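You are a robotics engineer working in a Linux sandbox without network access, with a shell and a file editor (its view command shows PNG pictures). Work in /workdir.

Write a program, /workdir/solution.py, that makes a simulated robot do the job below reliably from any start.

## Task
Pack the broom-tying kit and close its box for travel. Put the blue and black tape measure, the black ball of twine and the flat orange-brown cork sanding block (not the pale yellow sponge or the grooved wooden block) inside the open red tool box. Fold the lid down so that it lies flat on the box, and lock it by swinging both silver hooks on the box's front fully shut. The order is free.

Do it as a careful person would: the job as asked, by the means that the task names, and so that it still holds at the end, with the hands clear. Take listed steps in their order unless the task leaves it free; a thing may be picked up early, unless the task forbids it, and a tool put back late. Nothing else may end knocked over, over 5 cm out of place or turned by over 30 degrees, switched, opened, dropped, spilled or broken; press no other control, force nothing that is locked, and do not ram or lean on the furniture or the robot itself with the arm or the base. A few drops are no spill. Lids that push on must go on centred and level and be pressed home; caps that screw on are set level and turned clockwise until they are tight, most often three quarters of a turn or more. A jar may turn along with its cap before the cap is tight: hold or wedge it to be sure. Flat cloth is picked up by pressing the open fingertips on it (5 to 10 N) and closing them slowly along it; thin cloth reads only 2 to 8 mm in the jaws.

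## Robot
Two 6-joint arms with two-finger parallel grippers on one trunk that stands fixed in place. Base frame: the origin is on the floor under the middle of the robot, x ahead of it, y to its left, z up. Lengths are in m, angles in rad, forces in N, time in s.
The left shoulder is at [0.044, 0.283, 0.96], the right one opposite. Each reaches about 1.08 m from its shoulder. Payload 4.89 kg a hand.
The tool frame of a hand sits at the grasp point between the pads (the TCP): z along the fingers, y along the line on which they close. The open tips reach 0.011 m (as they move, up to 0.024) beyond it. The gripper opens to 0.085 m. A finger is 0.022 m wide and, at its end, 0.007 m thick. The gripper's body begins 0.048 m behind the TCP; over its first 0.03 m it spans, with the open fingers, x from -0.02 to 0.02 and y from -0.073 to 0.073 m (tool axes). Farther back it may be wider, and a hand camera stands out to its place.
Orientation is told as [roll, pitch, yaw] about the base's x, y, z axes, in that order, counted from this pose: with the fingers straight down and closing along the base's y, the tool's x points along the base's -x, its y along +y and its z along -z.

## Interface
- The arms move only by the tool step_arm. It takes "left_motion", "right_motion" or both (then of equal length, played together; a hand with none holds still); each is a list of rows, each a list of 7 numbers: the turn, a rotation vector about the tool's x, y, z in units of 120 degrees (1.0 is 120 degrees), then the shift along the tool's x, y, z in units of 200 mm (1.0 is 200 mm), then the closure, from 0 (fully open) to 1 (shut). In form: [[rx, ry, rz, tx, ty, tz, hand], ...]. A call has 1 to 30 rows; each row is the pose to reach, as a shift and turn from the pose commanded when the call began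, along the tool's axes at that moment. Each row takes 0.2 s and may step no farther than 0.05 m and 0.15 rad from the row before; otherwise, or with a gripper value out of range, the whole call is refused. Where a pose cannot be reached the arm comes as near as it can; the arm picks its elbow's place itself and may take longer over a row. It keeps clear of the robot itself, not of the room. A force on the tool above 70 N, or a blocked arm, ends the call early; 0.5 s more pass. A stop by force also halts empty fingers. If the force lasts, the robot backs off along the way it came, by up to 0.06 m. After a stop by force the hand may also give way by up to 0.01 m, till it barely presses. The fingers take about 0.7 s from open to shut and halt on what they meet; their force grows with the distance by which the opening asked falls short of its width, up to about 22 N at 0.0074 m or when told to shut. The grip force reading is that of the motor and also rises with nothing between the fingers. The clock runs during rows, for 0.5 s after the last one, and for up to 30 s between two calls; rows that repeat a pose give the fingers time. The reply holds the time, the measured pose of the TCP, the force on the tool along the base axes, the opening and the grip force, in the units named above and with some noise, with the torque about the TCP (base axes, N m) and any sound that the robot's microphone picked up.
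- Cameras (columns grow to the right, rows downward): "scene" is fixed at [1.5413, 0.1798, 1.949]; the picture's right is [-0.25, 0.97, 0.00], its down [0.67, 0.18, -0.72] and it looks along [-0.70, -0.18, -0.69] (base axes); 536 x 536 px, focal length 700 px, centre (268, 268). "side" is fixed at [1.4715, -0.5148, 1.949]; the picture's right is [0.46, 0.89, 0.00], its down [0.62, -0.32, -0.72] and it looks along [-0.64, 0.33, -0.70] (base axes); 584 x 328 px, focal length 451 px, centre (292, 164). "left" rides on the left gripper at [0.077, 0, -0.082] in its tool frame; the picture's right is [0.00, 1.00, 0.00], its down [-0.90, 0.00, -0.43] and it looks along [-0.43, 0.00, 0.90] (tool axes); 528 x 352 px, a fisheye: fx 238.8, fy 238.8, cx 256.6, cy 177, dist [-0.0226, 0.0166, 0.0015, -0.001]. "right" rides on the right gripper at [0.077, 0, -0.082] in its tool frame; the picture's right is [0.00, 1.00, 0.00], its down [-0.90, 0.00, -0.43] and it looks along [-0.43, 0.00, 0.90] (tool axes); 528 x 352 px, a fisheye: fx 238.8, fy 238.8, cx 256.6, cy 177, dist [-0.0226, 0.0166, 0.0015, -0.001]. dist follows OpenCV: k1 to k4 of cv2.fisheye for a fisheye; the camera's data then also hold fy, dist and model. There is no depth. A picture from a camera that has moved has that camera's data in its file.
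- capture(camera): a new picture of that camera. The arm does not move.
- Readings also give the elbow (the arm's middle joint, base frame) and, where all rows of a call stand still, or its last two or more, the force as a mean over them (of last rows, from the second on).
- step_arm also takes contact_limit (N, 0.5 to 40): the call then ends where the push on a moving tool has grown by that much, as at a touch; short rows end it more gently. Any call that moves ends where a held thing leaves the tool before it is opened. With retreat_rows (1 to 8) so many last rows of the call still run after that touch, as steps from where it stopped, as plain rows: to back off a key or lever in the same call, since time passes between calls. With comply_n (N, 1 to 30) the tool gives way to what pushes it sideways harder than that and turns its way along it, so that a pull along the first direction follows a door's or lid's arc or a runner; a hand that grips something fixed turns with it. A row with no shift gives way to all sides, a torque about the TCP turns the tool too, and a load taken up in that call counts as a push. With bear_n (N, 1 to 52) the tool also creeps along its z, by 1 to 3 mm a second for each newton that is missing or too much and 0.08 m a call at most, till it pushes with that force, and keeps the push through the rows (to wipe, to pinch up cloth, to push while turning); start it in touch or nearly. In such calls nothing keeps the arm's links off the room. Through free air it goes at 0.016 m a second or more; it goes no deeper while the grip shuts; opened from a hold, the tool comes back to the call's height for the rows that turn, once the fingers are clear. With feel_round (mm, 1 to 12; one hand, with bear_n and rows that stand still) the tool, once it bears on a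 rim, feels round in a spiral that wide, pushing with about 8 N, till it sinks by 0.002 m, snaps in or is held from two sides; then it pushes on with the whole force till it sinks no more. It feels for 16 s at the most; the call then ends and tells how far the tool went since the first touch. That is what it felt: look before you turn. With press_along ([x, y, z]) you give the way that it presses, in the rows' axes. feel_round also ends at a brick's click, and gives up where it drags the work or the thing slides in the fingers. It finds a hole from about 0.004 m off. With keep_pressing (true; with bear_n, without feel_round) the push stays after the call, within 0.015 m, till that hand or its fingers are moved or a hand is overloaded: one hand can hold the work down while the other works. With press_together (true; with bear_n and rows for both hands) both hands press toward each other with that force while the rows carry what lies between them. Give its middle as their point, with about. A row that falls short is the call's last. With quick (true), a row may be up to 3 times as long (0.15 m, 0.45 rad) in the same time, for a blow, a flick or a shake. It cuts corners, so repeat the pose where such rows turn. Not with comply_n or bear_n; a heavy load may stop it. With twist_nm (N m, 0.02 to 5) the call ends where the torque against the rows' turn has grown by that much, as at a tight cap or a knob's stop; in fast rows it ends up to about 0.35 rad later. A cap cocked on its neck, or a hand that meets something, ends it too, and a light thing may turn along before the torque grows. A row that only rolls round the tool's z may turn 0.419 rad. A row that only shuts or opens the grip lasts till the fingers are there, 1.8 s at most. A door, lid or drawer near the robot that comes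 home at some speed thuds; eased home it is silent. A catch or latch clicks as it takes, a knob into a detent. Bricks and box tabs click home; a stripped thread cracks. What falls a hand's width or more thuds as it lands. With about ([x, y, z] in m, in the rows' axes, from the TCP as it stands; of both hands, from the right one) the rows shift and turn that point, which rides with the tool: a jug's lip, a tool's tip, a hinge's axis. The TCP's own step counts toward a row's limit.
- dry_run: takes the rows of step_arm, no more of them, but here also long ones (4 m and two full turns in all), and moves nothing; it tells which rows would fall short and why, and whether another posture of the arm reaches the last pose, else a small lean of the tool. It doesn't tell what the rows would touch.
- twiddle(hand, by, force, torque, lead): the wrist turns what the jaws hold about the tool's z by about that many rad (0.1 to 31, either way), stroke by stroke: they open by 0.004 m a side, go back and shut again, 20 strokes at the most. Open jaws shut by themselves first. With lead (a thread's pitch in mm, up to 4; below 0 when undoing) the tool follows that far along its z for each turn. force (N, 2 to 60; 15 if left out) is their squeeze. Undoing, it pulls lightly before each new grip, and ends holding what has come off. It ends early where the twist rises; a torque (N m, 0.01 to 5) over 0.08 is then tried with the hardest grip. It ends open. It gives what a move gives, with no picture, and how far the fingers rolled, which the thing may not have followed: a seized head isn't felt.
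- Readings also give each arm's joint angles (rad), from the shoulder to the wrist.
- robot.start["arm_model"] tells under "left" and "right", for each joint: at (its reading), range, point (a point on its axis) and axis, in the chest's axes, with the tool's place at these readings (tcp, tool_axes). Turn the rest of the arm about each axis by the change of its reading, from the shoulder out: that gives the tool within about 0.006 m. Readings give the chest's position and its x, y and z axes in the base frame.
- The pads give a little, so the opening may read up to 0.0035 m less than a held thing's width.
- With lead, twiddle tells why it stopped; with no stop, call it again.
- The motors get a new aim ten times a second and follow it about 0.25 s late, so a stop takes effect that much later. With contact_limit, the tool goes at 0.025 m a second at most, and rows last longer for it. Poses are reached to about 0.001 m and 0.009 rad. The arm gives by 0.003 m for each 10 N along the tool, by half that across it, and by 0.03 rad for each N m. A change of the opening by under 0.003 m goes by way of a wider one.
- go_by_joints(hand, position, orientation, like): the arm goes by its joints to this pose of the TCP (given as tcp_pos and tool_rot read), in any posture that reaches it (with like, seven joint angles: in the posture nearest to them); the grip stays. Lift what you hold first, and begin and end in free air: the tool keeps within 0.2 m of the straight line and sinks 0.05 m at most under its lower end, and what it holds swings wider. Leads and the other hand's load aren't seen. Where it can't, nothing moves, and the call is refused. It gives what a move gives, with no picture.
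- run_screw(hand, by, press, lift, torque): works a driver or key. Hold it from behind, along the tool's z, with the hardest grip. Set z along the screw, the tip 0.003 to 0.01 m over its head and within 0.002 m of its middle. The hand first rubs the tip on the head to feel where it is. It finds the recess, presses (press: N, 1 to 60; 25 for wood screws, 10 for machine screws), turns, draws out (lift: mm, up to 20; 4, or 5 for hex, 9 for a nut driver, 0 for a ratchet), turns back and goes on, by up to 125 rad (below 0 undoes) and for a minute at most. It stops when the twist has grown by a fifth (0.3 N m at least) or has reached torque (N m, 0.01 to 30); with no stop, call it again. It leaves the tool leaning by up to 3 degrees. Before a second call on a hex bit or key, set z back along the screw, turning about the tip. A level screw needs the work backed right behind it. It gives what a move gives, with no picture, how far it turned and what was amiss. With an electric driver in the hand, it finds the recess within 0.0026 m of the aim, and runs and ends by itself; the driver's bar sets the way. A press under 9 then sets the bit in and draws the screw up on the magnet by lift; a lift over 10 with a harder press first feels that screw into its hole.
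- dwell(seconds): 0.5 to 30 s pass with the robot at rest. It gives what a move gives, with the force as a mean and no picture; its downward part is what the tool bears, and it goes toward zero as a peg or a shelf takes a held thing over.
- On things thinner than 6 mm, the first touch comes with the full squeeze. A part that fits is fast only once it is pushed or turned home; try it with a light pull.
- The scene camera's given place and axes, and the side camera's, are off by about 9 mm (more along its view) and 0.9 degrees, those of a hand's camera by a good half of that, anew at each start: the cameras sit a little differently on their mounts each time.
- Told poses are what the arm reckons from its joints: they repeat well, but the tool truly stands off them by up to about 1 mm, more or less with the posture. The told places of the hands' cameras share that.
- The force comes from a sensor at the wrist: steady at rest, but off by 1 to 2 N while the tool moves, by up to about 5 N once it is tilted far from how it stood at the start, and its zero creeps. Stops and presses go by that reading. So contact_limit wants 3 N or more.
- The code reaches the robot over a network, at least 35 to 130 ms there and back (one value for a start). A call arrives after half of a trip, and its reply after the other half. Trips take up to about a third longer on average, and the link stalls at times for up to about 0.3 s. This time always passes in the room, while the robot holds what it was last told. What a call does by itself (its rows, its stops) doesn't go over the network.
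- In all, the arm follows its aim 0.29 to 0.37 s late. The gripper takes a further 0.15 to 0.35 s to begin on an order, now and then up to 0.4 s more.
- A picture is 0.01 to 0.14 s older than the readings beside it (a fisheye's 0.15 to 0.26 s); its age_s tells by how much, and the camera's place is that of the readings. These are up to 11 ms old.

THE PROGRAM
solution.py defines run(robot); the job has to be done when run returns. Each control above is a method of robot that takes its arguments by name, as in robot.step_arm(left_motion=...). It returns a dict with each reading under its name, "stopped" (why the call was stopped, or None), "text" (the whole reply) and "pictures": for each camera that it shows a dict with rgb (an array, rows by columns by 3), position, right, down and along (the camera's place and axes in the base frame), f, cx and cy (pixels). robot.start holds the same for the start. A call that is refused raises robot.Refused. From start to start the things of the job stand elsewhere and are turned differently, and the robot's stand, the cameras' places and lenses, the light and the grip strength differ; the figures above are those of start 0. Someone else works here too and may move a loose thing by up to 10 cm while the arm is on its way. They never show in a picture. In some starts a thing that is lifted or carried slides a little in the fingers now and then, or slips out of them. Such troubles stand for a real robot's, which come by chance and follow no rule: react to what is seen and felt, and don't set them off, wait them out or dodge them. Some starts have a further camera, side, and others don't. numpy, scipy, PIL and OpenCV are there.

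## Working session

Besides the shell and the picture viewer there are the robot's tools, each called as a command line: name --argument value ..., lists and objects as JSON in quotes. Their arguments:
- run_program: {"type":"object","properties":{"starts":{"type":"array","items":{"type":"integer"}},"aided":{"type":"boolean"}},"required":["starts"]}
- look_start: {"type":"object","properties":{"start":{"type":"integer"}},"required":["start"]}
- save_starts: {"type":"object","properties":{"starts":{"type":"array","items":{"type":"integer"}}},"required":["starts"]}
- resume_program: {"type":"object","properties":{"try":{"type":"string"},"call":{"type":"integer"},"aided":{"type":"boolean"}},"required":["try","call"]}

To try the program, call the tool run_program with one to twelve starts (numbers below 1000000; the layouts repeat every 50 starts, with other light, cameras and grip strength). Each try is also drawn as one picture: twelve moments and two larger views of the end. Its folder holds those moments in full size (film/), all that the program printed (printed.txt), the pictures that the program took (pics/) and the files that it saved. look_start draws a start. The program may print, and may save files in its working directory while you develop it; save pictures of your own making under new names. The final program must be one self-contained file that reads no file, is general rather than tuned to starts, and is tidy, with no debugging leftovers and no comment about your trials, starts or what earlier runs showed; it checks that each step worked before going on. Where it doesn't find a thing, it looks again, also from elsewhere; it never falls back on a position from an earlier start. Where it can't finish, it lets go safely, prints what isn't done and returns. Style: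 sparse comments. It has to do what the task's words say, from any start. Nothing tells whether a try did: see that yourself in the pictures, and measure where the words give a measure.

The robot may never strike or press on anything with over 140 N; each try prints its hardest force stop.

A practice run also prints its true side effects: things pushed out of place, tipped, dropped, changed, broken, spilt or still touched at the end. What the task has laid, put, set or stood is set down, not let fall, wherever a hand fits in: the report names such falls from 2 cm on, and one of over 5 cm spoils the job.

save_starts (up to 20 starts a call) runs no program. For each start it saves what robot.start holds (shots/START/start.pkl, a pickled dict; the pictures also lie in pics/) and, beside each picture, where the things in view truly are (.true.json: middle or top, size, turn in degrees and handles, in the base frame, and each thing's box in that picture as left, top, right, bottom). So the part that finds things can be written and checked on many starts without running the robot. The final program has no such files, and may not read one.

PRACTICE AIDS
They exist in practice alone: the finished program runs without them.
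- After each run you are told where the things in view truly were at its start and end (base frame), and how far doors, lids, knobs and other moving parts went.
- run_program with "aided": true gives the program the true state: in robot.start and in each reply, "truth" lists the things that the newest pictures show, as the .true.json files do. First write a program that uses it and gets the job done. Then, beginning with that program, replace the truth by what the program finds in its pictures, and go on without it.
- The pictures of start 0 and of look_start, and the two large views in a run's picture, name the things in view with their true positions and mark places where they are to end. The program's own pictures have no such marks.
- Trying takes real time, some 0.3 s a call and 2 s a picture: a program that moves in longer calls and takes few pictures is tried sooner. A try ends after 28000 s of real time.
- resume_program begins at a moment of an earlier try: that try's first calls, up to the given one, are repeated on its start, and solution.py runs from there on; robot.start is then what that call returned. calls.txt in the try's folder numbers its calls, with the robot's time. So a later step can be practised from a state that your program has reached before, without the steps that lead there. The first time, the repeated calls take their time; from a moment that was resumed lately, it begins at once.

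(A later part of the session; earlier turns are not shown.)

run_program --starts '[150,132,105,110,130,131,136,123,129,183]'

```text
start 150: the program ran to its end; ended at 379 s after 122 calls; force stops 0; side effects: none; picture: runs/028_start150/film.png
truly, at the start (base frame, m): tape measure middle [0.7, -0.219, 0.893], turned -70.0 degrees; tool box middle [0.752, 0.15, 0.922], turned -90.0 degrees; ball of twine middle [0.611, -0.476, 0.895], turned 174.0 degrees; sanding block middle [0.811, -0.193, 0.875], turned -99.0 degrees; tool box lid middle [0.914, 0.15, 1.07], turned to 105.0 degrees (shut 0.0, open 105.0); left tool box latch middle [0.642, 0.242, 0.955], turned to 60.0 degrees (shut 0.0, open 60.0); right tool box latch middle [0.642, 0.002, 0.955], turned to 60.0 degrees (shut 0.0, open 60.0); drill chuck middle [0.827, -0.281, 1.058], turned to 0.0 degrees (shut 0.0, open 360.0)
truly, at the end (base frame, m): tape measure middle [0.735, 0.109, 0.897], turned 89.0 degrees; tool box middle [0.752, 0.15, 0.922], turned -90.0 degrees; ball of twine middle [0.751, 0.011, 0.899], turned -141.0 degrees; sanding block middle [0.748, 0.231, 0.879], turned 61.0 degrees; tool box lid middle [0.749, 0.15, 1.017], turned to -0.0 degrees (shut 0.0, open 105.0); left tool box latch middle [0.642, 0.265, 0.974], turned to 0.0 degrees (shut 0.0, open 60.0); right tool box latch middle [0.642, 0.025, 0.974], turned to 0.0 degrees (shut 0.0, open 60.0)
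truly, parts that move: tool box lid turns from 0 (shut) to 105 (open) degrees: 105 at the start, -0 to 105 on the way, -0 at the end; left tool box latch turns from 0 (shut) to 60 (open) degrees: 60 at the start, 0 to 60 on the way, 0 at the end; right tool box latch turns from 0 (shut) to 60 (open) degrees: 60 at the start, -0 to 60 on the way, 0 at the end; drill chuck turns from 0 (shut) to 360 (open) degrees: 0 at the start, 0 to 0 on the way, 0 at the end; drill direction switch slides from -5 (shut) to 5 (open) mm: 5 at the start, 5 to 5 on the way, 5 at the end; drill trigger slides from 0 (shut) to 8 (open) mm: -0 at the start, -0 to -0 on the way, -0 at the end; drill battery release latch turns from 0 (shut) to 14 (open) degrees: -0 at the start, -0 to -0 on the way, -0 at the end; broom head bristles turns from 0 (shut) to 28 (open) degrees: 0.1 at the start, 0.1 to 0.1 on the way, 0.1 at the end
Done: packed, closed and locked.

start 132: the program ran to its end; ended at 381 s after 128 calls; force stops 0; side effects: none; picture: runs/028_start132/film.png
truly, at the start (base frame, m): tape measure middle [0.716, -0.09, 0.893], turned 12.0 degrees; tool box middle [0.652, 0.15, 0.922], turned -90.0 degrees; ball of twine middle [0.435, -0.393, 0.895], turned -60.0 degrees; sanding block middle [0.532, -0.169, 0.875], turned 91.0 degrees; tool box lid middle [0.814, 0.15, 1.07], turned to 105.0 degrees (shut 0.0, open 105.0); left tool box latch middle [0.542, 0.242, 0.955], turned to 60.0 degrees (shut 0.0, open 60.0); right tool box latch middle [0.542, 0.002, 0.955], turned to 60.0 degrees (shut 0.0, open 60.0); drill chuck middle [0.727, -0.281, 1.058], turned to 0.0 degrees (shut 0.0, open 360.0); drill trigger middle [0.717, -0.357, 1.015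], slid to -0.0 (shut 0.0, open 0.008); drill direction switch middle [0.709, -0.379, 1.024], slid to 0.005 (shut -0.005, open 0.005); cordless drill middle [0.714, -0.38, 0.998], turned 82.0 degrees
truly, at the end (base frame, m): tape measure middle [0.664, 0.249, 0.897], turned 92.0 degrees; tool box middle [0.652, 0.15, 0.922], turned -90.0 degrees; ball of twine middle [0.651, 0.01, 0.899], turned 180.0 degrees; sanding block middle [0.651, 0.13, 0.879], turned 90.0 degrees; tool box lid middle [0.649, 0.15, 1.017], turned to -0.0 degrees (shut 0.0, open 105.0); left tool box latch middle [0.542, 0.265, 0.974], turned to 0.0 degrees (shut 0.0, open 60.0); right tool box latch middle [0.542, 0.025, 0.974], turned to 0.0 degrees (shut 0.0, open 60.0); drill direction switch middle [0.709, -0.379, 1.024], slid to 0.005 (shut -0.005, open 0.005); cordless drill middle [0.714, -0.38, 0.998], turned 82.0 degrees
truly, parts that move: tool box lid turns from 0 (shut) to 105 (open) degrees: 105 at the start, -0 to 105 on the way, -0 at the end; left tool box latch turns from 0 (shut) to 60 (open) degrees: 60 at the start, -0 to 60 on the way, 0 at the end; right tool box latch turns from 0 (shut) to 60 (open) degrees: 60 at the start, -0 to 60 on the way, 0 at the end; drill chuck turns from 0 (shut) to 360 (open) degrees: 0 at the start, 0 to 0 on the way, 0 at the end; drill trigger slides from 0 (shut) to 8 (open) mm: -0 at the start, -0 to -0 on the way, -0 at the end; drill direction switch slides from -5 (shut) to 5 (open) mm: 5 at the start, 5 to 5 on the way, 5 at the end; drill battery release latch turns from 0 (shut) to 14 (open) degrees: -0 at the start, -0 to -0 on the way, -0 at the end; broom head bristles turns from 0 (shut) to 28 (open) degrees: 0.1 at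 the start, 0.1 to 0.1 on the way, 0.1 at the end
Done: packed, closed and locked.

start 105: the program ran to its end; ended at 371 s after 123 calls; force stops 0; side effects: none; picture: runs/028_start105/film.png
truly, at the start (base frame, m): tape measure middle [0.732, -0.261, 0.893], turned 104.0 degrees; tool box middle [0.752, 0.1, 0.922], turned -90.0 degrees; ball of twine middle [0.65, -0.412, 0.895], turned -122.0 degrees; sanding block middle [0.823, -0.194, 0.875], turned 83.0 degrees; tool box lid middle [0.914, 0.1, 1.07], turned to 105.0 degrees (shut 0.0, open 105.0); left tool box latch middle [0.642, 0.192, 0.955], turned to 60.0 degrees (shut 0.0, open 60.0); right tool box latch middle [0.642, -0.048, 0.955], turned to 60.0 degrees (shut 0.0, open 60.0)
truly, at the end (base frame, m): tape measure middle [0.751, 0.041, 0.897], turned -90.0 degrees; tool box middle [0.752, 0.1, 0.922], turned -90.0 degrees; ball of twine middle [0.767, 0.241, 0.899], turned -102.0 degrees; sanding block middle [0.736, 0.14, 0.879], turned 179.0 degrees; tool box lid middle [0.749, 0.1, 1.017], turned to -0.0 degrees (shut 0.0, open 105.0); left tool box latch middle [0.642, 0.215, 0.974], turned to 0.0 degrees (shut 0.0, open 60.0); right tool box latch middle [0.642, -0.025, 0.974], turned to 0.0 degrees (shut 0.0, open 60.0)
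truly, parts that move: tool box lid turns from 0 (shut) to 105 (open) degrees: 105 at the start, -0 to 105 on the way, -0 at the end; left tool box latch turns from 0 (shut) to 60 (open) degrees: 60 at the start, -0 to 60 on the way, 0 at the end; right tool box latch turns from 0 (shut) to 60 (open) degrees: 60 at the start, -0 to 60 on the way, 0 at the end; drill chuck turns from 0 (shut) to 360 (open) degrees: 0 at the start, 0 to 0 on the way, 0 at the end; drill trigger slides from 0 (shut) to 8 (open) mm: -0 at the start, -0 to -0 on the way, -0 at the end; drill battery release latch turns from 0 (shut) to 14 (open) degrees: -0 at the start, -0 to -0 on the way, -0 at the end; drill direction switch slides from -5 (shut) to 5 (open) mm: 5 at the start, 5 to 5 on the way, 5 at the end; broom head bristles turns from 0 (shut) to 28 (open) degrees: 0.1 at the start, 0.1 to 0.1 on the way, 0.1 at the end
Done: packed, closed and locked.

start 110: the program ran to its end; ended at 359 s after 122 calls; force stops 0; side effects: none; picture: runs/028_start110/film.png
truly, at the start (base frame, m): tape measure middle [0.647, -0.166, 0.893], turned 60.0 degrees; tool box middle [0.652, 0.2, 0.922], turned -90.0 degrees; ball of twine middle [0.496, -0.291, 0.895], turned 62.0 degrees; sanding block middle [0.466, -0.047, 0.875], turned -16.0 degrees; tool box lid middle [0.814, 0.2, 1.07], turned to 105.0 degrees (shut 0.0, open 105.0); left tool box latch middle [0.542, 0.292, 0.955], turned to 60.0 degrees (shut 0.0, open 60.0); right tool box latch middle [0.542, 0.052, 0.955], turned to 60.0 degrees (shut 0.0, open 60.0); drill chuck middle [0.727, -0.231, 1.058], turned to 0.0 degrees (shut 0.0, open 360.0)
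truly, at the end (base frame, m): tape measure middle [0.651, 0.321, 0.897], turned 90.0 degrees; tool box middle [0.652, 0.2, 0.922], turned -90.0 degrees; ball of twine middle [0.651, 0.08, 0.899], turned 92.0 degrees; sanding block middle [0.651, 0.201, 0.879], turned 90.0 degrees; tool box lid middle [0.649, 0.2, 1.017], turned to -0.0 degrees (shut 0.0, open 105.0); left tool box latch middle [0.542, 0.315, 0.974], turned to 0.0 degrees (shut 0.0, open 60.0); right tool box latch middle [0.542, 0.075, 0.974], turned to 0.0 degrees (shut 0.0, open 60.0)
truly, parts that move: tool box lid turns from 0 (shut) to 105 (open) degrees: 105 at the start, -0 to 105 on the way, -0 at the end; left tool box latch turns from 0 (shut) to 60 (open) degrees: 60 at the start, -0 to 60 on the way, 0 at the end; right tool box latch turns from 0 (shut) to 60 (open) degrees: 60 at the start, -0 to 60 on the way, 0 at the end; drill chuck turns from 0 (shut) to 360 (open) degrees: 0 at the start, 0 to 0 on the way, 0 at the end; drill direction switch slides from -5 (shut) to 5 (open) mm: 5 at the start, 5 to 5 on the way, 5 at the end; drill trigger slides from 0 (shut) to 8 (open) mm: -0 at the start, -0 to -0 on the way, -0 at the end; drill battery release latch turns from 0 (shut) to 14 (open) degrees: -0 at the start, -0 to -0 on the way, -0 at the end; broom head bristles turns from 0 (shut) to 28 (open) degrees: 0.1 at the start, 0.1 to 0.1 on the way, 0.1 at the end
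Done: packed, closed and locked.

start 130: the program ran to its end; ended at 469 s after 164 calls; force stops 0; side effects: none; picture: runs/028_start130/film.png
truly, at the start (base frame, m): tape measure middle [0.692, -0.192, 0.893], turned 77.0 degrees; tool box middle [0.652, 0.2, 0.922], turned -90.0 degrees; ball of twine middle [0.458, -0.149, 0.895], turned -70.0 degrees; sanding block middle [0.478, 0.021, 0.875], turned -110.0 degrees; tool box lid middle [0.814, 0.2, 1.07], turned to 105.0 degrees (shut 0.0, open 105.0); left tool box latch middle [0.542, 0.292, 0.955], turned to 60.0 degrees (shut 0.0, open 60.0); right tool box latch middle [0.542, 0.052, 0.955], turned to 60.0 degrees (shut 0.0, open 60.0); drill chuck middle [0.727, -0.231, 1.058], turned to 0.0 degrees (shut 0.0, open 360.0); drill direction switch middle [0.709, -0.329, 1.024], slid to 0.005 (shut -0.005, open 0.005); drill trigger middle [0.717, -0.307, 1.015], slid to -0.0 (shut 0.0, open 0.008); cordless drill middle [0.714, -0.33, 0.998], turned 82.0 degrees; drill battery release latch middle [0.722, -0.268, 0.886], turned to -0.0 degrees (shut 0.0, open 14.0)
truly, at the end (base frame, m): tape measure middle [0.652, 0.324, 0.897], turned -91.0 degrees; tool box middle [0.652, 0.2, 0.922], turned -90.0 degrees; ball of twine middle [0.65, 0.082, 0.899], turned 127.0 degrees; sanding block middle [0.651, 0.201, 0.879], turned -90.0 degrees; tool box lid middle [0.649, 0.2, 1.017], turned to -0.0 degrees (shut 0.0, open 105.0); left tool box latch middle [0.542, 0.315, 0.974], turned to 0.0 degrees (shut 0.0, open 60.0); right tool box latch middle [0.542, 0.075, 0.974], turned to 0.0 degrees (shut 0.0, open 60.0)
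truly, parts that move: tool box lid turns from 0 (shut) to 105 (open) degrees: 105 at the start, -0 to 105 on the way, -0 at the end; left tool box latch turns from 0 (shut) to 60 (open) degrees: 60 at the start, -0 to 60 on the way, 0 at the end; right tool box latch turns from 0 (shut) to 60 (open) degrees: 60 at the start, -0 to 60 on the way, 0 at the end; drill chuck turns from 0 (shut) to 360 (open) degrees: 0 at the start, 0 to 0 on the way, 0 at the end; drill direction switch slides from -5 (shut) to 5 (open) mm: 5 at the start, 5 to 5 on the way, 5 at the end; drill trigger slides from 0 (shut) to 8 (open) mm: -0 at the start, -0 to -0 on the way, -0 at the end; drill battery release latch turns from 0 (shut) to 14 (open) degrees: -0 at the start, -0 to -0 on the way, -0 at the end; broom head bristles turns from 0 (shut) to 28 (open) degrees: 0.1 at the start, 0.1 to 0.1 on the way, 0.1 at the end
Setback: the ball of twine is not where it was
Done: packed, closed and locked.

start 131: the program ran to its end; ended at 376 s after 125 calls; force stops 0; side effects: none; picture: runs/028_start131/film.png
truly, at the start (base frame, m): tape measure middle [0.564, -0.294, 0.893], turned -6.0 degrees; tool box middle [0.702, 0.15, 0.922], turned -90.0 degrees; ball of twine middle [0.611, -0.518, 0.895], turned 114.0 degrees; sanding block middle [0.702, -0.126, 0.875], turned -31.0 degrees; tool box lid middle [0.864, 0.15, 1.07], turned to 105.0 degrees (shut 0.0, open 105.0); left tool box latch middle [0.592, 0.242, 0.955], turned to 60.0 degrees (shut 0.0, open 60.0); right tool box latch middle [0.592, 0.002, 0.955], turned to 60.0 degrees (shut 0.0, open 60.0)
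truly, at the end (base frame, m): tape measure middle [0.699, 0.114, 0.897], turned -90.0 degrees; tool box middle [0.702, 0.15, 0.922], turned -90.0 degrees; ball of twine middle [0.698, 0.013, 0.899], turned 155.0 degrees; sanding block middle [0.7, 0.235, 0.879], turned 91.0 degrees; tool box lid middle [0.699, 0.15, 1.017], turned to -0.0 degrees (shut 0.0, open 105.0); left tool box latch middle [0.592, 0.265, 0.974], turned to 0.0 degrees (shut 0.0, open 60.0); right tool box latch middle [0.592, 0.025, 0.974], turned to 0.0 degrees (shut 0.0, open 60.0)
truly, parts that move: tool box lid turns from 0 (shut) to 105 (open) degrees: 105 at the start, -0 to 105 on the way, -0 at the end; left tool box latch turns from 0 (shut) to 60 (open) degrees: 60 at the start, 0 to 60 on the way, 0 at the end; right tool box latch turns from 0 (shut) to 60 (open) degrees: 60 at the start, -0 to 60 on the way, 0 at the end; drill direction switch slides from -5 (shut) to 5 (open) mm: 5 at the start, 5 to 5 on the way, 5 at the end; drill trigger slides from 0 (shut) to 8 (open) mm: -0 at the start, -0 to -0 on the way, -0 at the end; drill chuck turns from 0 (shut) to 360 (open) degrees: 0 at the start, 0 to 0 on the way, 0 at the end; drill battery release latch turns from 0 (shut) to 14 (open) degrees: -0 at the start, -0 to -0 on the way, -0 at the end
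Done: packed, closed and locked.

start 136: the program ran to its end; ended at 368 s after 122 calls; force stops 0; side effects: none; picture: runs/028_start136/film.png
truly, at the start (base frame, m): tape measure middle [0.66, -0.344, 0.893], turned -87.0 degrees; tool box middle [0.752, 0.15, 0.922], turned -90.0 degrees; ball of twine middle [0.544, -0.385, 0.895], turned 146.0 degrees; sanding block middle [0.557, -0.183, 0.875], turned -148.0 degrees; tool box lid middle [0.914, 0.15, 1.07], turned to 105.0 degrees (shut 0.0, open 105.0); left tool box latch middle [0.642, 0.242, 0.955], turned to 60.0 degrees (shut 0.0, open 60.0); right tool box latch middle [0.642, 0.002, 0.955], turned to 60.0 degrees (shut 0.0, open 60.0)
truly, at the end (base frame, m): tape measure middle [0.767, 0.01, 0.897], turned -89.0 degrees; tool box middle [0.752, 0.15, 0.922], turned -90.0 degrees; ball of twine middle [0.782, 0.231, 0.899], turned -1.0 degrees; sanding block middle [0.751, 0.109, 0.879], turned -89.0 degrees; tool box lid middle [0.749, 0.15, 1.017], turned to -0.0 degrees (shut 0.0, open 105.0); left tool box latch middle [0.642, 0.265, 0.974], turned to 0.0 degrees (shut 0.0, open 60.0); right tool box latch middle [0.642, 0.025, 0.974], turned to 0.0 degrees (shut 0.0, open 60.0)
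truly, parts that move: tool box lid turns from 0 (shut) to 105 (open) degrees: 105 at the start, -0 to 105 on the way, -0 at the end; left tool box latch turns from 0 (shut) to 60 (open) degrees: 60 at the start, -0 to 60 on the way, 0 at the end; right tool box latch turns from 0 (shut) to 60 (open) degrees: 60 at the start, -0 to 60 on the way, 0 at the end; drill chuck turns from 0 (shut) to 360 (open) degrees: 0 at the start, 0 to 0 on the way, 0 at the end; drill direction switch slides from -5 (shut) to 5 (open) mm: 5 at the start, 5 to 5 on the way, 5 at the end; drill trigger slides from 0 (shut) to 8 (open) mm: -0 at the start, -0 to -0 on the way, -0 at the end; drill battery release latch turns from 0 (shut) to 14 (open) degrees: -0 at the start, -0 to -0 on the way, -0 at the end; broom head bristles turns from 0 (shut) to 28 (open) degrees: 0.1 at the start, 0.1 to 0.1 on the way, 0.1 at the end
Done: packed, closed and locked.

start 123: the program ran to its end; ended at 356 s after 122 calls; force stops 0; side effects: none; picture: runs/028_start123/film.png
truly, at the start (base frame, m): tape measure middle [0.853, -0.162, 0.893], turned 17.0 degrees; tool box middle [0.752, 0.1, 0.922], turned -90.0 degrees; ball of twine middle [0.678, -0.431, 0.895], turned 94.0 degrees; sanding block middle [0.551, -0.06, 0.875], turned 93.0 degrees; tool box lid middle [0.914, 0.1, 1.07], turned to 105.0 degrees (shut 0.0, open 105.0); left tool box latch middle [0.642, 0.192, 0.955], turned to 60.0 degrees (shut 0.0, open 60.0); right tool box latch middle [0.642, -0.048, 0.955], turned to 60.0 degrees (shut 0.0, open 60.0)
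truly, at the end (base frame, m): tape measure middle [0.75, 0.218, 0.897], turned 90.0 degrees; tool box middle [0.752, 0.1, 0.922], turned -90.0 degrees; ball of twine middle [0.752, -0.018, 0.899], turned 139.0 degrees; sanding block middle [0.751, 0.098, 0.879], turned -90.0 degrees; tool box lid middle [0.749, 0.1, 1.017], turned to -0.0 degrees (shut 0.0, open 105.0); left tool box latch middle [0.642, 0.215, 0.974], turned to 0.0 degrees (shut 0.0, open 60.0); right tool box latch middle [0.642, -0.025, 0.974], turned to 0.0 degrees (shut 0.0, open 60.0)
truly, parts that move: tool box lid turns from 0 (shut) to 105 (open) degrees: 105 at the start, -0 to 105 on the way, -0 at the end; left tool box latch turns from 0 (shut) to 60 (open) degrees: 60 at the start, -0 to 60 on the way, 0 at the end; right tool box latch turns from 0 (shut) to 60 (open) degrees: 60 at the start, 0 to 60 on the way, 0 at the end; drill chuck turns from 0 (shut) to 360 (open) degrees: 0 at the start, 0 to 0 on the way, 0 at the end; drill trigger slides from 0 (shut) to 8 (open) mm: -0 at the start, -0 to -0 on the way, -0 at the end; drill battery release latch turns from 0 (shut) to 14 (open) degrees: -0 at the start, -0 to -0 on the way, -0 at the end; drill direction switch slides from -5 (shut) to 5 (open) mm: 5 at the start, 5 to 5 on the way, 5 at the end; broom head bristles turns from 0 (shut) to 28 (open) degrees: 0.1 at the start, 0.1 to 0.1 on the way, 0.1 at the end
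Done: packed, closed and locked.

start 129: the program ran to its end; ended at 371 s after 129 calls; force stops 0; side effects: none; picture: runs/028_start129/film.png
truly, at the start (base frame, m): tape measure middle [0.648, -0.053, 0.893], turned -12.0 degrees; tool box middle [0.684, 0.249, 0.922], turned -93.0 degrees; ball of twine middle [0.68, -0.147, 0.895], turned 112.0 degrees; sanding block middle [0.478, -0.115, 0.875], turned -17.0 degrees; tool box lid middle [0.846, 0.24, 1.07], turned to 105.0 degrees (shut 0.0, open 105.0); left tool box latch middle [0.579, 0.347, 0.955], turned to 60.0 degrees (shut 0.0, open 60.0); right tool box latch middle [0.567, 0.107, 0.955], turned to 60.0 degrees (shut 0.0, open 60.0); drill chuck middle [0.728, -0.231, 1.058], turned to 0.0 degrees (shut 0.0, open 360.0)
truly, at the end (base frame, m): tape measure middle [0.676, 0.131, 0.897], turned -93.0 degrees; tool box middle [0.684, 0.249, 0.922], turned -93.0 degrees; ball of twine middle [0.682, 0.23, 0.899], turned -116.0 degrees; sanding block middle [0.688, 0.35, 0.879], turned 87.0 degrees; tool box lid middle [0.681, 0.249, 1.017], turned to -0.0 degrees (shut 0.0, open 105.0); left tool box latch middle [0.58, 0.37, 0.974], turned to 0.0 degrees (shut 0.0, open 60.0); right tool box latch middle [0.568, 0.13, 0.974], turned to 0.0 degrees (shut 0.0, open 60.0)
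truly, parts that move: tool box lid turns from 0 (shut) to 105 (open) degrees: 105 at the start, -0 to 105 on the way, -0 at the end; left tool box latch turns from 0 (shut) to 60 (open) degrees: 60 at the start, 0 to 60 on the way, 0 at the end; right tool box latch turns from 0 (shut) to 60 (open) degrees: 60 at the start, -0 to 60 on the way, 0 at the end; drill chuck turns from 0 (shut) to 360 (open) degrees: 0 at the start, 0 to 0 on the way, 0 at the end; drill direction switch slides from -5 (shut) to 5 (open) mm: 5 at the start, 5 to 5 on the way, 5 at the end; drill trigger slides from 0 (shut) to 8 (open) mm: -0 at the start, -0 to -0 on the way, -0 at the end; drill battery release latch turns from 0 (shut) to 14 (open) degrees: -0 at the start, -0 to -0 on the way, -0 at the end; broom head bristles turns from 0 (shut) to 28 (open) degrees: 0.1 at the start, 0.1 to 0.1 on the way, 0.1 at the end
Done: packed, closed and locked.

start 183: the program ran to its end; ended at 364 s after 123 calls; force stops 0; side effects: none; picture: runs/028_start183/film.png
truly, at the start (base frame, m): tape measure middle [0.479, -0.187, 0.893], turned -23.0 degrees; tool box middle [0.652, 0.15, 0.922], turned -90.0 degrees; ball of twine middle [0.607, -0.519, 0.895], turned -4.0 degrees; sanding block middle [0.473, 0.037, 0.875], turned -40.0 degrees; tool box lid middle [0.814, 0.15, 1.07], turned to 105.0 degrees (shut 0.0, open 105.0); left tool box latch middle [0.542, 0.242, 0.955], turned to 60.0 degrees (shut 0.0, open 60.0); right tool box latch middle [0.542, 0.002, 0.955], turned to 60.0 degrees (shut 0.0, open 60.0); drill chuck middle [0.727, -0.281, 1.058], turned to 0.0 degrees (shut 0.0, open 360.0); drill trigger middle [0.717, -0.357,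 1.015], slid to -0.0 (shut 0.0, open 0.008); drill direction switch middle [0.709, -0.379, 1.024], slid to 0.005 (shut -0.005, open 0.005); cordless drill middle [0.714, -0.38, 0.998], turned 82.0 degrees
truly, at the end (base frame, m): tape measure middle [0.651, 0.13, 0.897], turned -90.0 degrees; tool box middle [0.652, 0.15, 0.922], turned -90.0 degrees; ball of twine middle [0.65, 0.029, 0.899], turned 64.0 degrees; sanding block middle [0.65, 0.249, 0.879], turned 90.0 degrees; tool box lid middle [0.649, 0.15, 1.017], turned to -0.0 degrees (shut 0.0, open 105.0); left tool box latch middle [0.542, 0.265, 0.974], turned to 0.0 degrees (shut 0.0, open 60.0); right tool box latch middle [0.542, 0.025, 0.974], turned to 0.0 degrees (shut 0.0, open 60.0); drill direction switch middle [0.709, -0.379, 1.024], slid to 0.005 (shut -0.005, open 0.005); cordless drill middle [0.714, -0.38, 0.998], turned 82.0 degrees
truly, parts that move: tool box lid turns from 0 (shut) to 105 (open) degrees: 105 at the start, -0 to 105 on the way, -0 at the end; left tool box latch turns from 0 (shut) to 60 (open) degrees: 60 at the start, -0 to 60 on the way, 0 at the end; right tool box latch turns from 0 (shut) to 60 (open) degrees: 60 at the start, -0 to 60 on the way, 0 at the end; drill chuck turns from 0 (shut) to 360 (open) degrees: 0 at the start, 0 to 0 on the way, 0 at the end; drill trigger slides from 0 (shut) to 8 (open) mm: -0 at the start, -0 to -0 on the way, -0 at the end; drill direction switch slides from -5 (shut) to 5 (open) mm: 5 at the start, 5 to 5 on the way, 5 at the end; drill battery release latch turns from 0 (shut) to 14 (open) degrees: -0 at the start, -0 to -0 on the way, -0 at the end; broom head bristles turns from 0 (shut) to 28 (open) degrees: 0.1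 at the start, 0.1 to 0.1 on the way, 0.1 at the end
Done: packed, closed and locked.
```

```bash
cd /workdir && wc -l solution.py && python -c "import solution; print('ok')" && md5sum solution.py && ls
```

```text
1579 solution.py
ok
0beb846ccd3d0a8a22566cc64ad7466b  solution.py
dev
pics
runs
shots
solution.py
src
start0
view
```

run_program --starts '[40,41,42,43,44,45,46,47,48,49]' --aided false

```text
start 40: the program ran to its end; ended at 482 s after 167 calls; force stops 0; side effects: none; picture: runs/029_start40/film.png
truly, at the start (base frame, m): tape measure middle [0.724, -0.299, 0.893], turned 78.0 degrees; tool box middle [0.702, 0.1, 0.922], turned -90.0 degrees; ball of twine middle [0.523, -0.565, 0.895], turned -167.0 degrees; sanding block middle [0.512, -0.214, 0.875], turned 141.0 degrees; tool box lid middle [0.864, 0.1, 1.07], turned to 105.0 degrees (shut 0.0, open 105.0); left tool box latch middle [0.592, 0.192, 0.955], turned to 60.0 degrees (shut 0.0, open 60.0); right tool box latch middle [0.592, -0.048, 0.955], turned to 60.0 degrees (shut 0.0, open 60.0)
truly, at the end (base frame, m): tape measure middle [0.7, 0.219, 0.897], turned -90.0 degrees; tool box middle [0.702, 0.1, 0.922], turned -90.0 degrees; ball of twine middle [0.701, -0.021, 0.899], turned 114.0 degrees; sanding block middle [0.701, 0.1, 0.879], turned 90.0 degrees; tool box lid middle [0.699, 0.1, 1.017], turned to -0.0 degrees (shut 0.0, open 105.0); left tool box latch middle [0.592, 0.215, 0.974], turned to 0.0 degrees (shut 0.0, open 60.0); right tool box latch middle [0.592, -0.025, 0.974], turned to 0.0 degrees (shut 0.0, open 60.0)
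truly, parts that move: tool box lid turns from 0 (shut) to 105 (open) degrees: 105 at the start, -0 to 105 on the way, -0 at the end; left tool box latch turns from 0 (shut) to 60 (open) degrees: 60 at the start, -0 to 60 on the way, 0 at the end; right tool box latch turns from 0 (shut) to 60 (open) degrees: 60 at the start, -0 to 60 on the way, 0 at the end; drill direction switch slides from -5 (shut) to 5 (open) mm: 5 at the start, 5 to 5 on the way, 5 at the end; drill trigger slides from 0 (shut) to 8 (open) mm: -0 at the start, -0 to -0 on the way, -0 at the end; drill chuck turns from 0 (shut) to 360 (open) degrees: 0 at the start, 0 to 0 on the way, 0 at the end; drill battery release latch turns from 0 (shut) to 14 (open) degrees: -0 at the start, -0 to -0 on the way, -0 at the end; broom head bristles turns from 0 (shut) to 28 (open) degrees: 0.1 at the start, 0.1 to 0.1 on the way, 0.1 at the end
Setback: the ball of twine slipped out of the fingers
Done: packed, closed and locked.

start 41: the program ran to its end; ended at 355 s after 124 calls; force stops 0; side effects: none; picture: runs/029_start41/film.png
truly, at the start (base frame, m): tape measure middle [0.824, -0.179, 0.893], turned 104.0 degrees; tool box middle [0.752, 0.15, 0.922], turned -90.0 degrees; ball of twine middle [0.714, -0.134, 0.895], turned 38.0 degrees; sanding block middle [0.574, 0.049, 0.875], turned -130.0 degrees; tool box lid middle [0.914, 0.15, 1.07], turned to 105.0 degrees (shut 0.0, open 105.0); left tool box latch middle [0.642, 0.242, 0.955], turned to 60.0 degrees (shut 0.0, open 60.0); right tool box latch middle [0.642, 0.002, 0.955], turned to 60.0 degrees (shut 0.0, open 60.0)
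truly, at the end (base frame, m): tape measure middle [0.751, 0.127, 0.897], turned -180.0 degrees; tool box middle [0.752, 0.15, 0.922], turned -90.0 degrees; ball of twine middle [0.751, 0.054, 0.899], turned -150.0 degrees; sanding block middle [0.75, 0.229, 0.879], turned -89.0 degrees; tool box lid middle [0.749, 0.15, 1.017], turned to -0.0 degrees (shut 0.0, open 105.0); left tool box latch middle [0.642, 0.265, 0.974], turned to 0.0 degrees (shut 0.0, open 60.0); right tool box latch middle [0.642, 0.025, 0.974], turned to 0.0 degrees (shut 0.0, open 60.0)
truly, parts that move: tool box lid turns from 0 (shut) to 105 (open) degrees: 105 at the start, -0 to 105 on the way, -0 at the end; left tool box latch turns from 0 (shut) to 60 (open) degrees: 60 at the start, -0 to 60 on the way, 0 at the end; right tool box latch turns from 0 (shut) to 60 (open) degrees: 60 at the start, -0 to 60 on the way, 0 at the end; drill direction switch slides from -5 (shut) to 5 (open) mm: 5 at the start, 5 to 5 on the way, 5 at the end; drill trigger slides from 0 (shut) to 8 (open) mm: -0 at the start, -0 to -0 on the way, -0 at the end; drill chuck turns from 0 (shut) to 360 (open) degrees: 0 at the start, 0 to 0 on the way, 0 at the end; drill battery release latch turns from 0 (shut) to 14 (open) degrees: -0 at the start, -0 to -0 on the way, -0 at the end; broom head bristles turns from 0 (shut) to 28 (open) degrees: 0.1 at the start, 0.1 to 0.1 on the way, 0.1 at the end
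Done: packed, closed and locked.

start 42: the program ran to its end; ended at 353 s after 120 calls; force stops 0; side effects: none; picture: runs/029_start42/film.png
truly, at the start (base frame, m): tape measure middle [0.545, -0.007, 0.893], turned 67.0 degrees; tool box middle [0.702, 0.15, 0.922], turned -90.0 degrees; ball of twine middle [0.717, -0.136, 0.895], turned 10.0 degrees; sanding block middle [0.615, -0.332, 0.875], turned -132.0 degrees; tool box lid middle [0.864, 0.15, 1.07], turned to 105.0 degrees (shut 0.0, open 105.0); left tool box latch middle [0.592, 0.242, 0.955], turned to 60.0 degrees (shut 0.0, open 60.0); right tool box latch middle [0.592, 0.002, 0.955], turned to 60.0 degrees (shut 0.0, open 60.0); drill chuck middle [0.777, -0.281, 1.058], turned to 0.0 degrees (shut 0.0, open 360.0); drill trigger middle [0.767, -0.357, 1.015], slid to -0.0 (shut 0.0, open 0.008); drill direction switch middle [0.759, -0.379, 1.024], slid to 0.005 (shut -0.005, open 0.005)
truly, at the end (base frame, m): tape measure middle [0.702, 0.27, 0.897], turned 90.0 degrees; tool box middle [0.702, 0.15, 0.922], turned -90.0 degrees; ball of twine middle [0.701, 0.171, 0.899], turned 145.0 degrees; sanding block middle [0.702, 0.051, 0.879], turned -90.0 degrees; tool box lid middle [0.699, 0.15, 1.017], turned to -0.0 degrees (shut 0.0, open 105.0); left tool box latch middle [0.593, 0.266, 0.974], turned to 0.0 degrees (shut 0.0, open 60.0); right tool box latch middle [0.592, 0.026, 0.974], turned to 0.0 degrees (shut 0.0, open 60.0)
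truly, parts that move: tool box lid turns from 0 (shut) to 105 (open) degrees: 105 at the start, -0 to 105 on the way, -0 at the end; left tool box latch turns from 0 (shut) to 60 (open) degrees: 60 at the start, 0 to 60 on the way, 0 at the end; right tool box latch turns from 0 (shut) to 60 (open) degrees: 60 at the start, -0 to 60 on the way, 0 at the end; drill chuck turns from 0 (shut) to 360 (open) degrees: 0 at the start, 0 to 0 on the way, 0 at the end; drill trigger slides from 0 (shut) to 8 (open) mm: -0 at the start, -0 to -0 on the way, -0 at the end; drill direction switch slides from -5 (shut) to 5 (open) mm: 5 at the start, 5 to 5 on the way, 5 at the end; drill battery release latch turns from 0 (shut) to 14 (open) degrees: -0 at the start, -0 to -0 on the way, -0 at the end; broom head bristles turns from 0 (shut) to 28 (open) degrees: 0.1 at the start, 0.1 to 0.1 on the way, 0.1 at the end
Done: packed, closed and locked.

start 43: the program ran to its end; ended at 356 s after 125 calls; force stops 0; side effects: none; picture: runs/029_start43/film.png
truly, at the start (base frame, m): tape measure middle [0.484, -0.306, 0.893], turned -84.0 degrees; tool box middle [0.702, 0.1, 0.922], turned -90.0 degrees; ball of twine middle [0.748, -0.204, 0.895], turned -128.0 degrees; sanding block middle [0.557, -0.178, 0.875], turned 49.0 degrees; tool box lid middle [0.864, 0.1, 1.07], turned to 105.0 degrees (shut 0.0, open 105.0); left tool box latch middle [0.592, 0.192, 0.955], turned to 60.0 degrees (shut 0.0, open 60.0); right tool box latch middle [0.592, -0.048, 0.955], turned to 60.0 degrees (shut 0.0, open 60.0); drill chuck middle [0.777, -0.331, 1.058], turned to 0.0 degrees (shut 0.0, open 360.0)
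truly, at the end (base frame, m): tape measure middle [0.701, 0.098, 0.897], turned 90.0 degrees; tool box middle [0.702, 0.1, 0.922], turned -90.0 degrees; ball of twine middle [0.7, 0.22, 0.899], turned -52.0 degrees; sanding block middle [0.702, -0.02, 0.879], turned -90.0 degrees; tool box lid middle [0.699, 0.1, 1.017], turned to -0.0 degrees (shut 0.0, open 105.0); left tool box latch middle [0.592, 0.215, 0.974], turned to 0.0 degrees (shut 0.0, open 60.0); right tool box latch middle [0.592, -0.025, 0.974], turned to 0.0 degrees (shut 0.0, open 60.0)
truly, parts that move: tool box lid turns from 0 (shut) to 105 (open) degrees: 105 at the start, -0 to 105 on the way, -0 at the end; left tool box latch turns from 0 (shut) to 60 (open) degrees: 60 at the start, -0 to 60 on the way, 0 at the end; right tool box latch turns from 0 (shut) to 60 (open) degrees: 60 at the start, -0 to 60 on the way, 0 at the end; drill chuck turns from 0 (shut) to 360 (open) degrees: 0 at the start, 0 to 0 on the way, 0 at the end; drill direction switch slides from -5 (shut) to 5 (open) mm: 5 at the start, 5 to 5 on the way, 5 at the end; drill trigger slides from 0 (shut) to 8 (open) mm: -0 at the start, -0 to -0 on the way, -0 at the end; drill battery release latch turns from 0 (shut) to 14 (open) degrees: -0 at the start, -0 to -0 on the way, -0 at the end; broom head bristles turns from 0 (shut) to 28 (open) degrees: 0.1 at the start, 0.1 to 0.1 on the way, 0.1 at the end
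Done: packed, closed and locked.

start 44: the program ran to its end; ended at 349 s after 120 calls; force stops 0; side effects: none; picture: runs/029_start44/film.png
truly, at the start (base frame, m): tape measure middle [0.545, 0.008, 0.893], turned 61.0 degrees; tool box middle [0.702, 0.2, 0.922], turned -90.0 degrees; ball of twine middle [0.607, -0.335, 0.895], turned 130.0 degrees; sanding block middle [0.703, -0.2, 0.875], turned 14.0 degrees; tool box lid middle [0.864, 0.2, 1.07], turned to 105.0 degrees (shut 0.0, open 105.0); left tool box latch middle [0.592, 0.292, 0.955], turned to 60.0 degrees (shut 0.0, open 60.0); right tool box latch middle [0.592, 0.052, 0.955], turned to 60.0 degrees (shut 0.0, open 60.0)
truly, at the end (base frame, m): tape measure middle [0.701, 0.179, 0.897], turned 91.0 degrees; tool box middle [0.702, 0.2, 0.922], turned -90.0 degrees; ball of twine middle [0.7, 0.081, 0.899], turned -20.0 degrees; sanding block middle [0.701, 0.3, 0.879], turned 90.0 degrees; tool box lid middle [0.7, 0.2, 1.017], turned to -0.0 degrees (shut 0.0, open 105.0); left tool box latch middle [0.592, 0.315, 0.974], turned to 0.0 degrees (shut 0.0, open 60.0); right tool box latch middle [0.592, 0.075, 0.974], turned to 0.0 degrees (shut 0.0, open 60.0)
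truly, parts that move: tool box lid turns from 0 (shut) to 105 (open) degrees: 105 at the start, -0 to 105 on the way, -0 at the end; left tool box latch turns from 0 (shut) to 60 (open) degrees: 60 at the start, -0 to 60 on the way, 0 at the end; right tool box latch turns from 0 (shut) to 60 (open) degrees: 60 at the start, -0 to 60 on the way, 0 at the end; drill direction switch slides from -5 (shut) to 5 (open) mm: 5 at the start, 5 to 5 on the way, 5 at the end; drill trigger slides from 0 (shut) to 8 (open) mm: -0 at the start, -0 to -0 on the way, -0 at the end; drill chuck turns from 0 (shut) to 360 (open) degrees: 0 at the start, 0 to 0 on the way, 0 at the end; drill battery release latch turns from 0 (shut) to 14 (open) degrees: -0 at the start, -0 to -0 on the way, -0 at the end; broom head bristles turns from 0 (shut) to 28 (open) degrees: 0.1 at the start, 0.1 to 0.1 on the way, 0.1 at the end
Done: packed, closed and locked.

start 45: the program ran to its end; ended at 628 s after 206 calls; force stops 0; side effects: none; picture: runs/029_start45/film.png
truly, at the start (base frame, m): tape measure middle [0.595, 0.007, 0.893], turned 61.0 degrees; tool box middle [0.752, 0.15, 0.922], turned -90.0 degrees; ball of twine middle [0.55, -0.457, 0.895], turned -51.0 degrees; sanding block middle [0.773, -0.21, 0.875], turned -41.0 degrees; tool box lid middle [0.914, 0.15, 1.07], turned to 105.0 degrees (shut 0.0, open 105.0); left tool box latch middle [0.642, 0.242, 0.955], turned to 60.0 degrees (shut 0.0, open 60.0); right tool box latch middle [0.642, 0.002, 0.955], turned to 60.0 degrees (shut 0.0, open 60.0)
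truly, at the end (base frame, m): tape measure middle [0.752, 0.255, 0.897], turned 180.0 degrees; tool box middle [0.752, 0.15, 0.922], turned -90.0 degrees; ball of twine middle [0.753, 0.01, 0.899], turned 174.0 degrees; sanding block middle [0.752, 0.13, 0.879], turned 90.0 degrees; tool box lid middle [0.75, 0.15, 1.017], turned to -0.0 degrees (shut 0.0, open 105.0); left tool box latch middle [0.642, 0.265, 0.974], turned to 0.0 degrees (shut 0.0, open 60.0); right tool box latch middle [0.642, 0.025, 0.974], turned to 0.0 degrees (shut 0.0, open 60.0)
truly, parts that move: tool box lid turns from 0 (shut) to 105 (open) degrees: 105 at the start, -0 to 105 on the way, -0 at the end; left tool box latch turns from 0 (shut) to 60 (open) degrees: 60 at the start, -0 to 60 on the way, 0 at the end; right tool box latch turns from 0 (shut) to 60 (open) degrees: 60 at the start, 0 to 60 on the way, 0 at the end; drill chuck turns from 0 (shut) to 360 (open) degrees: 0 at the start, 0 to 0 on the way, 0 at the end; drill direction switch slides from -5 (shut) to 5 (open) mm: 5 at the start, 5 to 5 on the way, 5 at the end; drill trigger slides from 0 (shut) to 8 (open) mm: -0 at the start, -0 to -0 on the way, -0 at the end; drill battery release latch turns from 0 (shut) to 14 (open) degrees: -0 at the start, -0 to -0 on the way, -0 at the end; broom head bristles turns from 0 (shut) to 28 (open) degrees: 0.1 at the start, 0.1 to 0.1 on the way, 0.1 at the end
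Setback: the tape measure is not where it was
Done: packed, closed and locked.

start 46: the program ran to its end; ended at 456 s after 165 calls; force stops 0; side effects: none; picture: runs/029_start46/film.png
truly, at the start (base frame, m): tape measure middle [0.587, -0.148, 0.893], turned -30.0 degrees; tool box middle [0.652, 0.2, 0.922], turned -90.0 degrees; ball of twine middle [0.541, -0.307, 0.895], turned 59.0 degrees; sanding block middle [0.468, -0.066, 0.875], turned -147.0 degrees; tool box lid middle [0.814, 0.2, 1.07], turned to 105.0 degrees (shut 0.0, open 105.0); left tool box latch middle [0.542, 0.292, 0.955], turned to 60.0 degrees (shut 0.0, open 60.0); right tool box latch middle [0.542, 0.052, 0.955], turned to 60.0 degrees (shut 0.0, open 60.0); drill chuck middle [0.727, -0.231, 1.058], turned to 0.0 degrees (shut 0.0, open 360.0)
truly, at the end (base frame, m): tape measure middle [0.65, 0.319, 0.897], turned 90.0 degrees; tool box middle [0.652, 0.2, 0.922], turned -90.0 degrees; ball of twine middle [0.651, 0.079, 0.899], turned -76.0 degrees; sanding block middle [0.65, 0.2, 0.879], turned -90.0 degrees; tool box lid middle [0.649, 0.2, 1.017], turned to -0.0 degrees (shut 0.0, open 105.0); left tool box latch middle [0.542, 0.315, 0.974], turned to 0.0 degrees (shut 0.0, open 60.0); right tool box latch middle [0.542, 0.075, 0.974], turned to 0.0 degrees (shut 0.0, open 60.0)
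truly, parts that move: tool box lid turns from 0 (shut) to 105 (open) degrees: 105 at the start, -0 to 105 on the way, -0 at the end; left tool box latch turns from 0 (shut) to 60 (open) degrees: 60 at the start, -0 to 60 on the way, 0 at the end; right tool box latch turns from 0 (shut) to 60 (open) degrees: 60 at the start, 0 to 60 on the way, 0 at the end; drill chuck turns from 0 (shut) to 360 (open) degrees: 0 at the start, 0 to 0 on the way, 0 at the end; drill direction switch slides from -5 (shut) to 5 (open) mm: 5 at the start, 5 to 5 on the way, 5 at the end; drill trigger slides from 0 (shut) to 8 (open) mm: -0 at the start, -0 to -0 on the way, -0 at the end; drill battery release latch turns from 0 (shut) to 14 (open) degrees: -0 at the start, -0 to -0 on the way, -0 at the end; broom head bristles turns from 0 (shut) to 28 (open) degrees: 0.1 at the start, 0.1 to 0.1 on the way, 0.1 at the end
Setback: the sanding block is not where it was
Done: packed, closed and locked.

start 47: the program ran to its end; ended at 380 s after 124 calls; force stops 0; side effects: none; picture: runs/029_start47/film.png
truly, at the start (base frame, m): tape measure middle [0.489, -0.184, 0.893], turned -79.0 degrees; tool box middle [0.702, 0.2, 0.922], turned -90.0 degrees; ball of twine middle [0.528, -0.323, 0.895], turned 113.0 degrees; sanding block middle [0.522, 0.037, 0.875], turned 128.0 degrees; tool box lid middle [0.864, 0.2, 1.07], turned to 105.0 degrees (shut 0.0, open 105.0); left tool box latch middle [0.592, 0.292, 0.955], turned to 60.0 degrees (shut 0.0, open 60.0); right tool box latch middle [0.592, 0.052, 0.955], turned to 60.0 degrees (shut 0.0, open 60.0)
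truly, at the end (base frame, m): tape measure middle [0.701, 0.161, 0.897], turned 90.0 degrees; tool box middle [0.702, 0.2, 0.922], turned -90.0 degrees; ball of twine middle [0.701, 0.06, 0.899], turned -22.0 degrees; sanding block middle [0.702, 0.302, 0.879], turned -90.0 degrees; tool box lid middle [0.7, 0.2, 1.017], turned to -0.0 degrees (shut 0.0, open 105.0); left tool box latch middle [0.592, 0.315, 0.974], turned to 0.0 degrees (shut 0.0, open 60.0); right tool box latch middle [0.592, 0.075, 0.974], turned to 0.0 degrees (shut 0.0, open 60.0)
truly, parts that move: tool box lid turns from 0 (shut) to 105 (open) degrees: 105 at the start, -0 to 105 on the way, -0 at the end; left tool box latch turns from 0 (shut) to 60 (open) degrees: 60 at the start, -0 to 60 on the way, 0 at the end; right tool box latch turns from 0 (shut) to 60 (open) degrees: 60 at the start, -0 to 60 on the way, 0 at the end; drill direction switch slides from -5 (shut) to 5 (open) mm: 5 at the start, 5 to 5 on the way, 5 at the end; drill trigger slides from 0 (shut) to 8 (open) mm: -0 at the start, -0 to -0 on the way, -0 at the end; drill chuck turns from 0 (shut) to 360 (open) degrees: 0 at the start, 0 to 0 on the way, 0 at the end; drill battery release latch turns from 0 (shut) to 14 (open) degrees: -0 at the start, -0 to -0 on the way, -0 at the end; broom head bristles turns from 0 (shut) to 28 (open) degrees: 0.1 at the start, 0.1 to 0.1 on the way, 0.1 at the end
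Done: packed, closed and locked.

start 48: the program ran to its end; ended at 635 s after 217 calls; force stops 0; side effects: none; picture: runs/029_start48/film.png
truly, at the start (base frame, m): tape measure middle [0.675, -0.335, 0.893], turned 91.0 degrees; tool box middle [0.702, 0.2, 0.922], turned -90.0 degrees; ball of twine middle [0.653, -0.427, 0.895], turned 3.0 degrees; sanding block middle [0.483, -0.118, 0.875], turned -93.0 degrees; tool box lid middle [0.864, 0.2, 1.07], turned to 105.0 degrees (shut 0.0, open 105.0); left tool box latch middle [0.592, 0.292, 0.955], turned to 60.0 degrees (shut 0.0, open 60.0); right tool box latch middle [0.592, 0.052, 0.955], turned to 60.0 degrees (shut 0.0, open 60.0); drill chuck middle [0.777, -0.231, 1.058], turned to 0.0 degrees (shut 0.0, open 360.0); drill direction switch middle [0.759, -0.329, 1.024], slid to 0.005 (shut -0.005, open 0.005); drill trigger middle [0.767, -0.307, 1.015], slid to -0.0 (shut 0.0, open 0.008); cordless drill middle [0.764, -0.33, 0.998], turned 82.0 degrees
truly, at the end (base frame, m): tape measure middle [0.715, 0.159, 0.897], turned 136.0 degrees; tool box middle [0.702, 0.2, 0.922], turned -90.0 degrees; ball of twine middle [0.684, 0.077, 0.899], turned -132.0 degrees; sanding block middle [0.7, 0.301, 0.879], turned 90.0 degrees; tool box lid middle [0.699, 0.2, 1.017], turned to -0.0 degrees (shut 0.0, open 105.0); left tool box latch middle [0.592, 0.315, 0.974], turned to 0.0 degrees (shut 0.0, open 60.0); right tool box latch middle [0.592, 0.075, 0.974], turned to 0.0 degrees (shut 0.0, open 60.0)
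truly, parts that move: tool box lid turns from 0 (shut) to 105 (open) degrees: 105 at the start, -0 to 105 on the way, -0 at the end; left tool box latch turns from 0 (shut) to 60 (open) degrees: 60 at the start, -0 to 60 on the way, 0 at the end; right tool box latch turns from 0 (shut) to 60 (open) degrees: 60 at the start, -0 to 60 on the way, 0 at the end; drill chuck turns from 0 (shut) to 360 (open) degrees: 0 at the start, 0 to 0 on the way, 0 at the end; drill direction switch slides from -5 (shut) to 5 (open) mm: 5 at the start, 5 to 5 on the way, 5 at the end; drill trigger slides from 0 (shut) to 8 (open) mm: -0 at the start, -0 to -0 on the way, -0 at the end; drill battery release latch turns from 0 (shut) to 14 (open) degrees: -0 at the start, -0 to -0 on the way, -0 at the end; broom head bristles turns from 0 (shut) to 28 (open) degrees: 0.1 at the start, 0.1 to 0.1 on the way, 0.1 at the end
Setback: the ball of twine is not where it was
Done: packed, closed and locked.

start 49: the program ran to its end; ended at 498 s after 167 calls; force stops 0; side effects: none; picture: runs/029_start49/film.png
truly, at the start (base frame, m): tape measure middle [0.532, -0.326, 0.893], turned -179.0 degrees; tool box middle [0.702, 0.15, 0.922], turned -90.0 degrees; ball of twine middle [0.655, -0.418, 0.895], turned -21.0 degrees; sanding block middle [0.503, -0.212, 0.875], turned 78.0 degrees; tool box lid middle [0.864, 0.15, 1.07], turned to 105.0 degrees (shut 0.0, open 105.0); left tool box latch middle [0.592, 0.242, 0.955], turned to 60.0 degrees (shut 0.0, open 60.0); right tool box latch middle [0.592, 0.002, 0.955], turned to 60.0 degrees (shut 0.0, open 60.0)
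truly, at the end (base frame, m): tape measure middle [0.702, 0.111, 0.897], turned 89.0 degrees; tool box middle [0.702, 0.15, 0.922], turned -90.0 degrees; ball of twine middle [0.701, 0.007, 0.899], turned -82.0 degrees; sanding block middle [0.705, 0.227, 0.879], turned 89.0 degrees; tool box lid middle [0.699, 0.15, 1.017], turned to -0.0 degrees (shut 0.0, open 105.0); left tool box latch middle [0.592, 0.265, 0.974], turned to 0.0 degrees (shut 0.0, open 60.0); right tool box latch middle [0.592, 0.025, 0.974], turned to 0.0 degrees (shut 0.0, open 60.0)
truly, parts that move: tool box lid turns from 0 (shut) to 105 (open) degrees: 105 at the start, -0 to 105 on the way, -0 at the end; left tool box latch turns from 0 (shut) to 60 (open) degrees: 60 at the start, -0 to 60 on the way, 0 at the end; right tool box latch turns from 0 (shut) to 60 (open) degrees: 60 at the start, -0 to 60 on the way, 0 at the end; drill direction switch slides from -5 (shut) to 5 (open) mm: 5 at the start, 5 to 5 on the way, 5 at the end; drill trigger slides from 0 (shut) to 8 (open) mm: -0 at the start, -0 to -0 on the way, -0 at the end; drill chuck turns from 0 (shut) to 360 (open) degrees: 0 at the start, 0 to 0 on the way, 0 at the end; drill battery release latch turns from 0 (shut) to 14 (open) degrees: -0 at the start, -0 to -0 on the way, -0 at the end; broom head bristles turns from 0 (shut) to 28 (open) degrees: 0.1 at the start, 0.1 to 0.1 on the way, 0.1 at the end
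Setback: the sanding block slipped out of the fingers
Done: packed, closed and locked.
```

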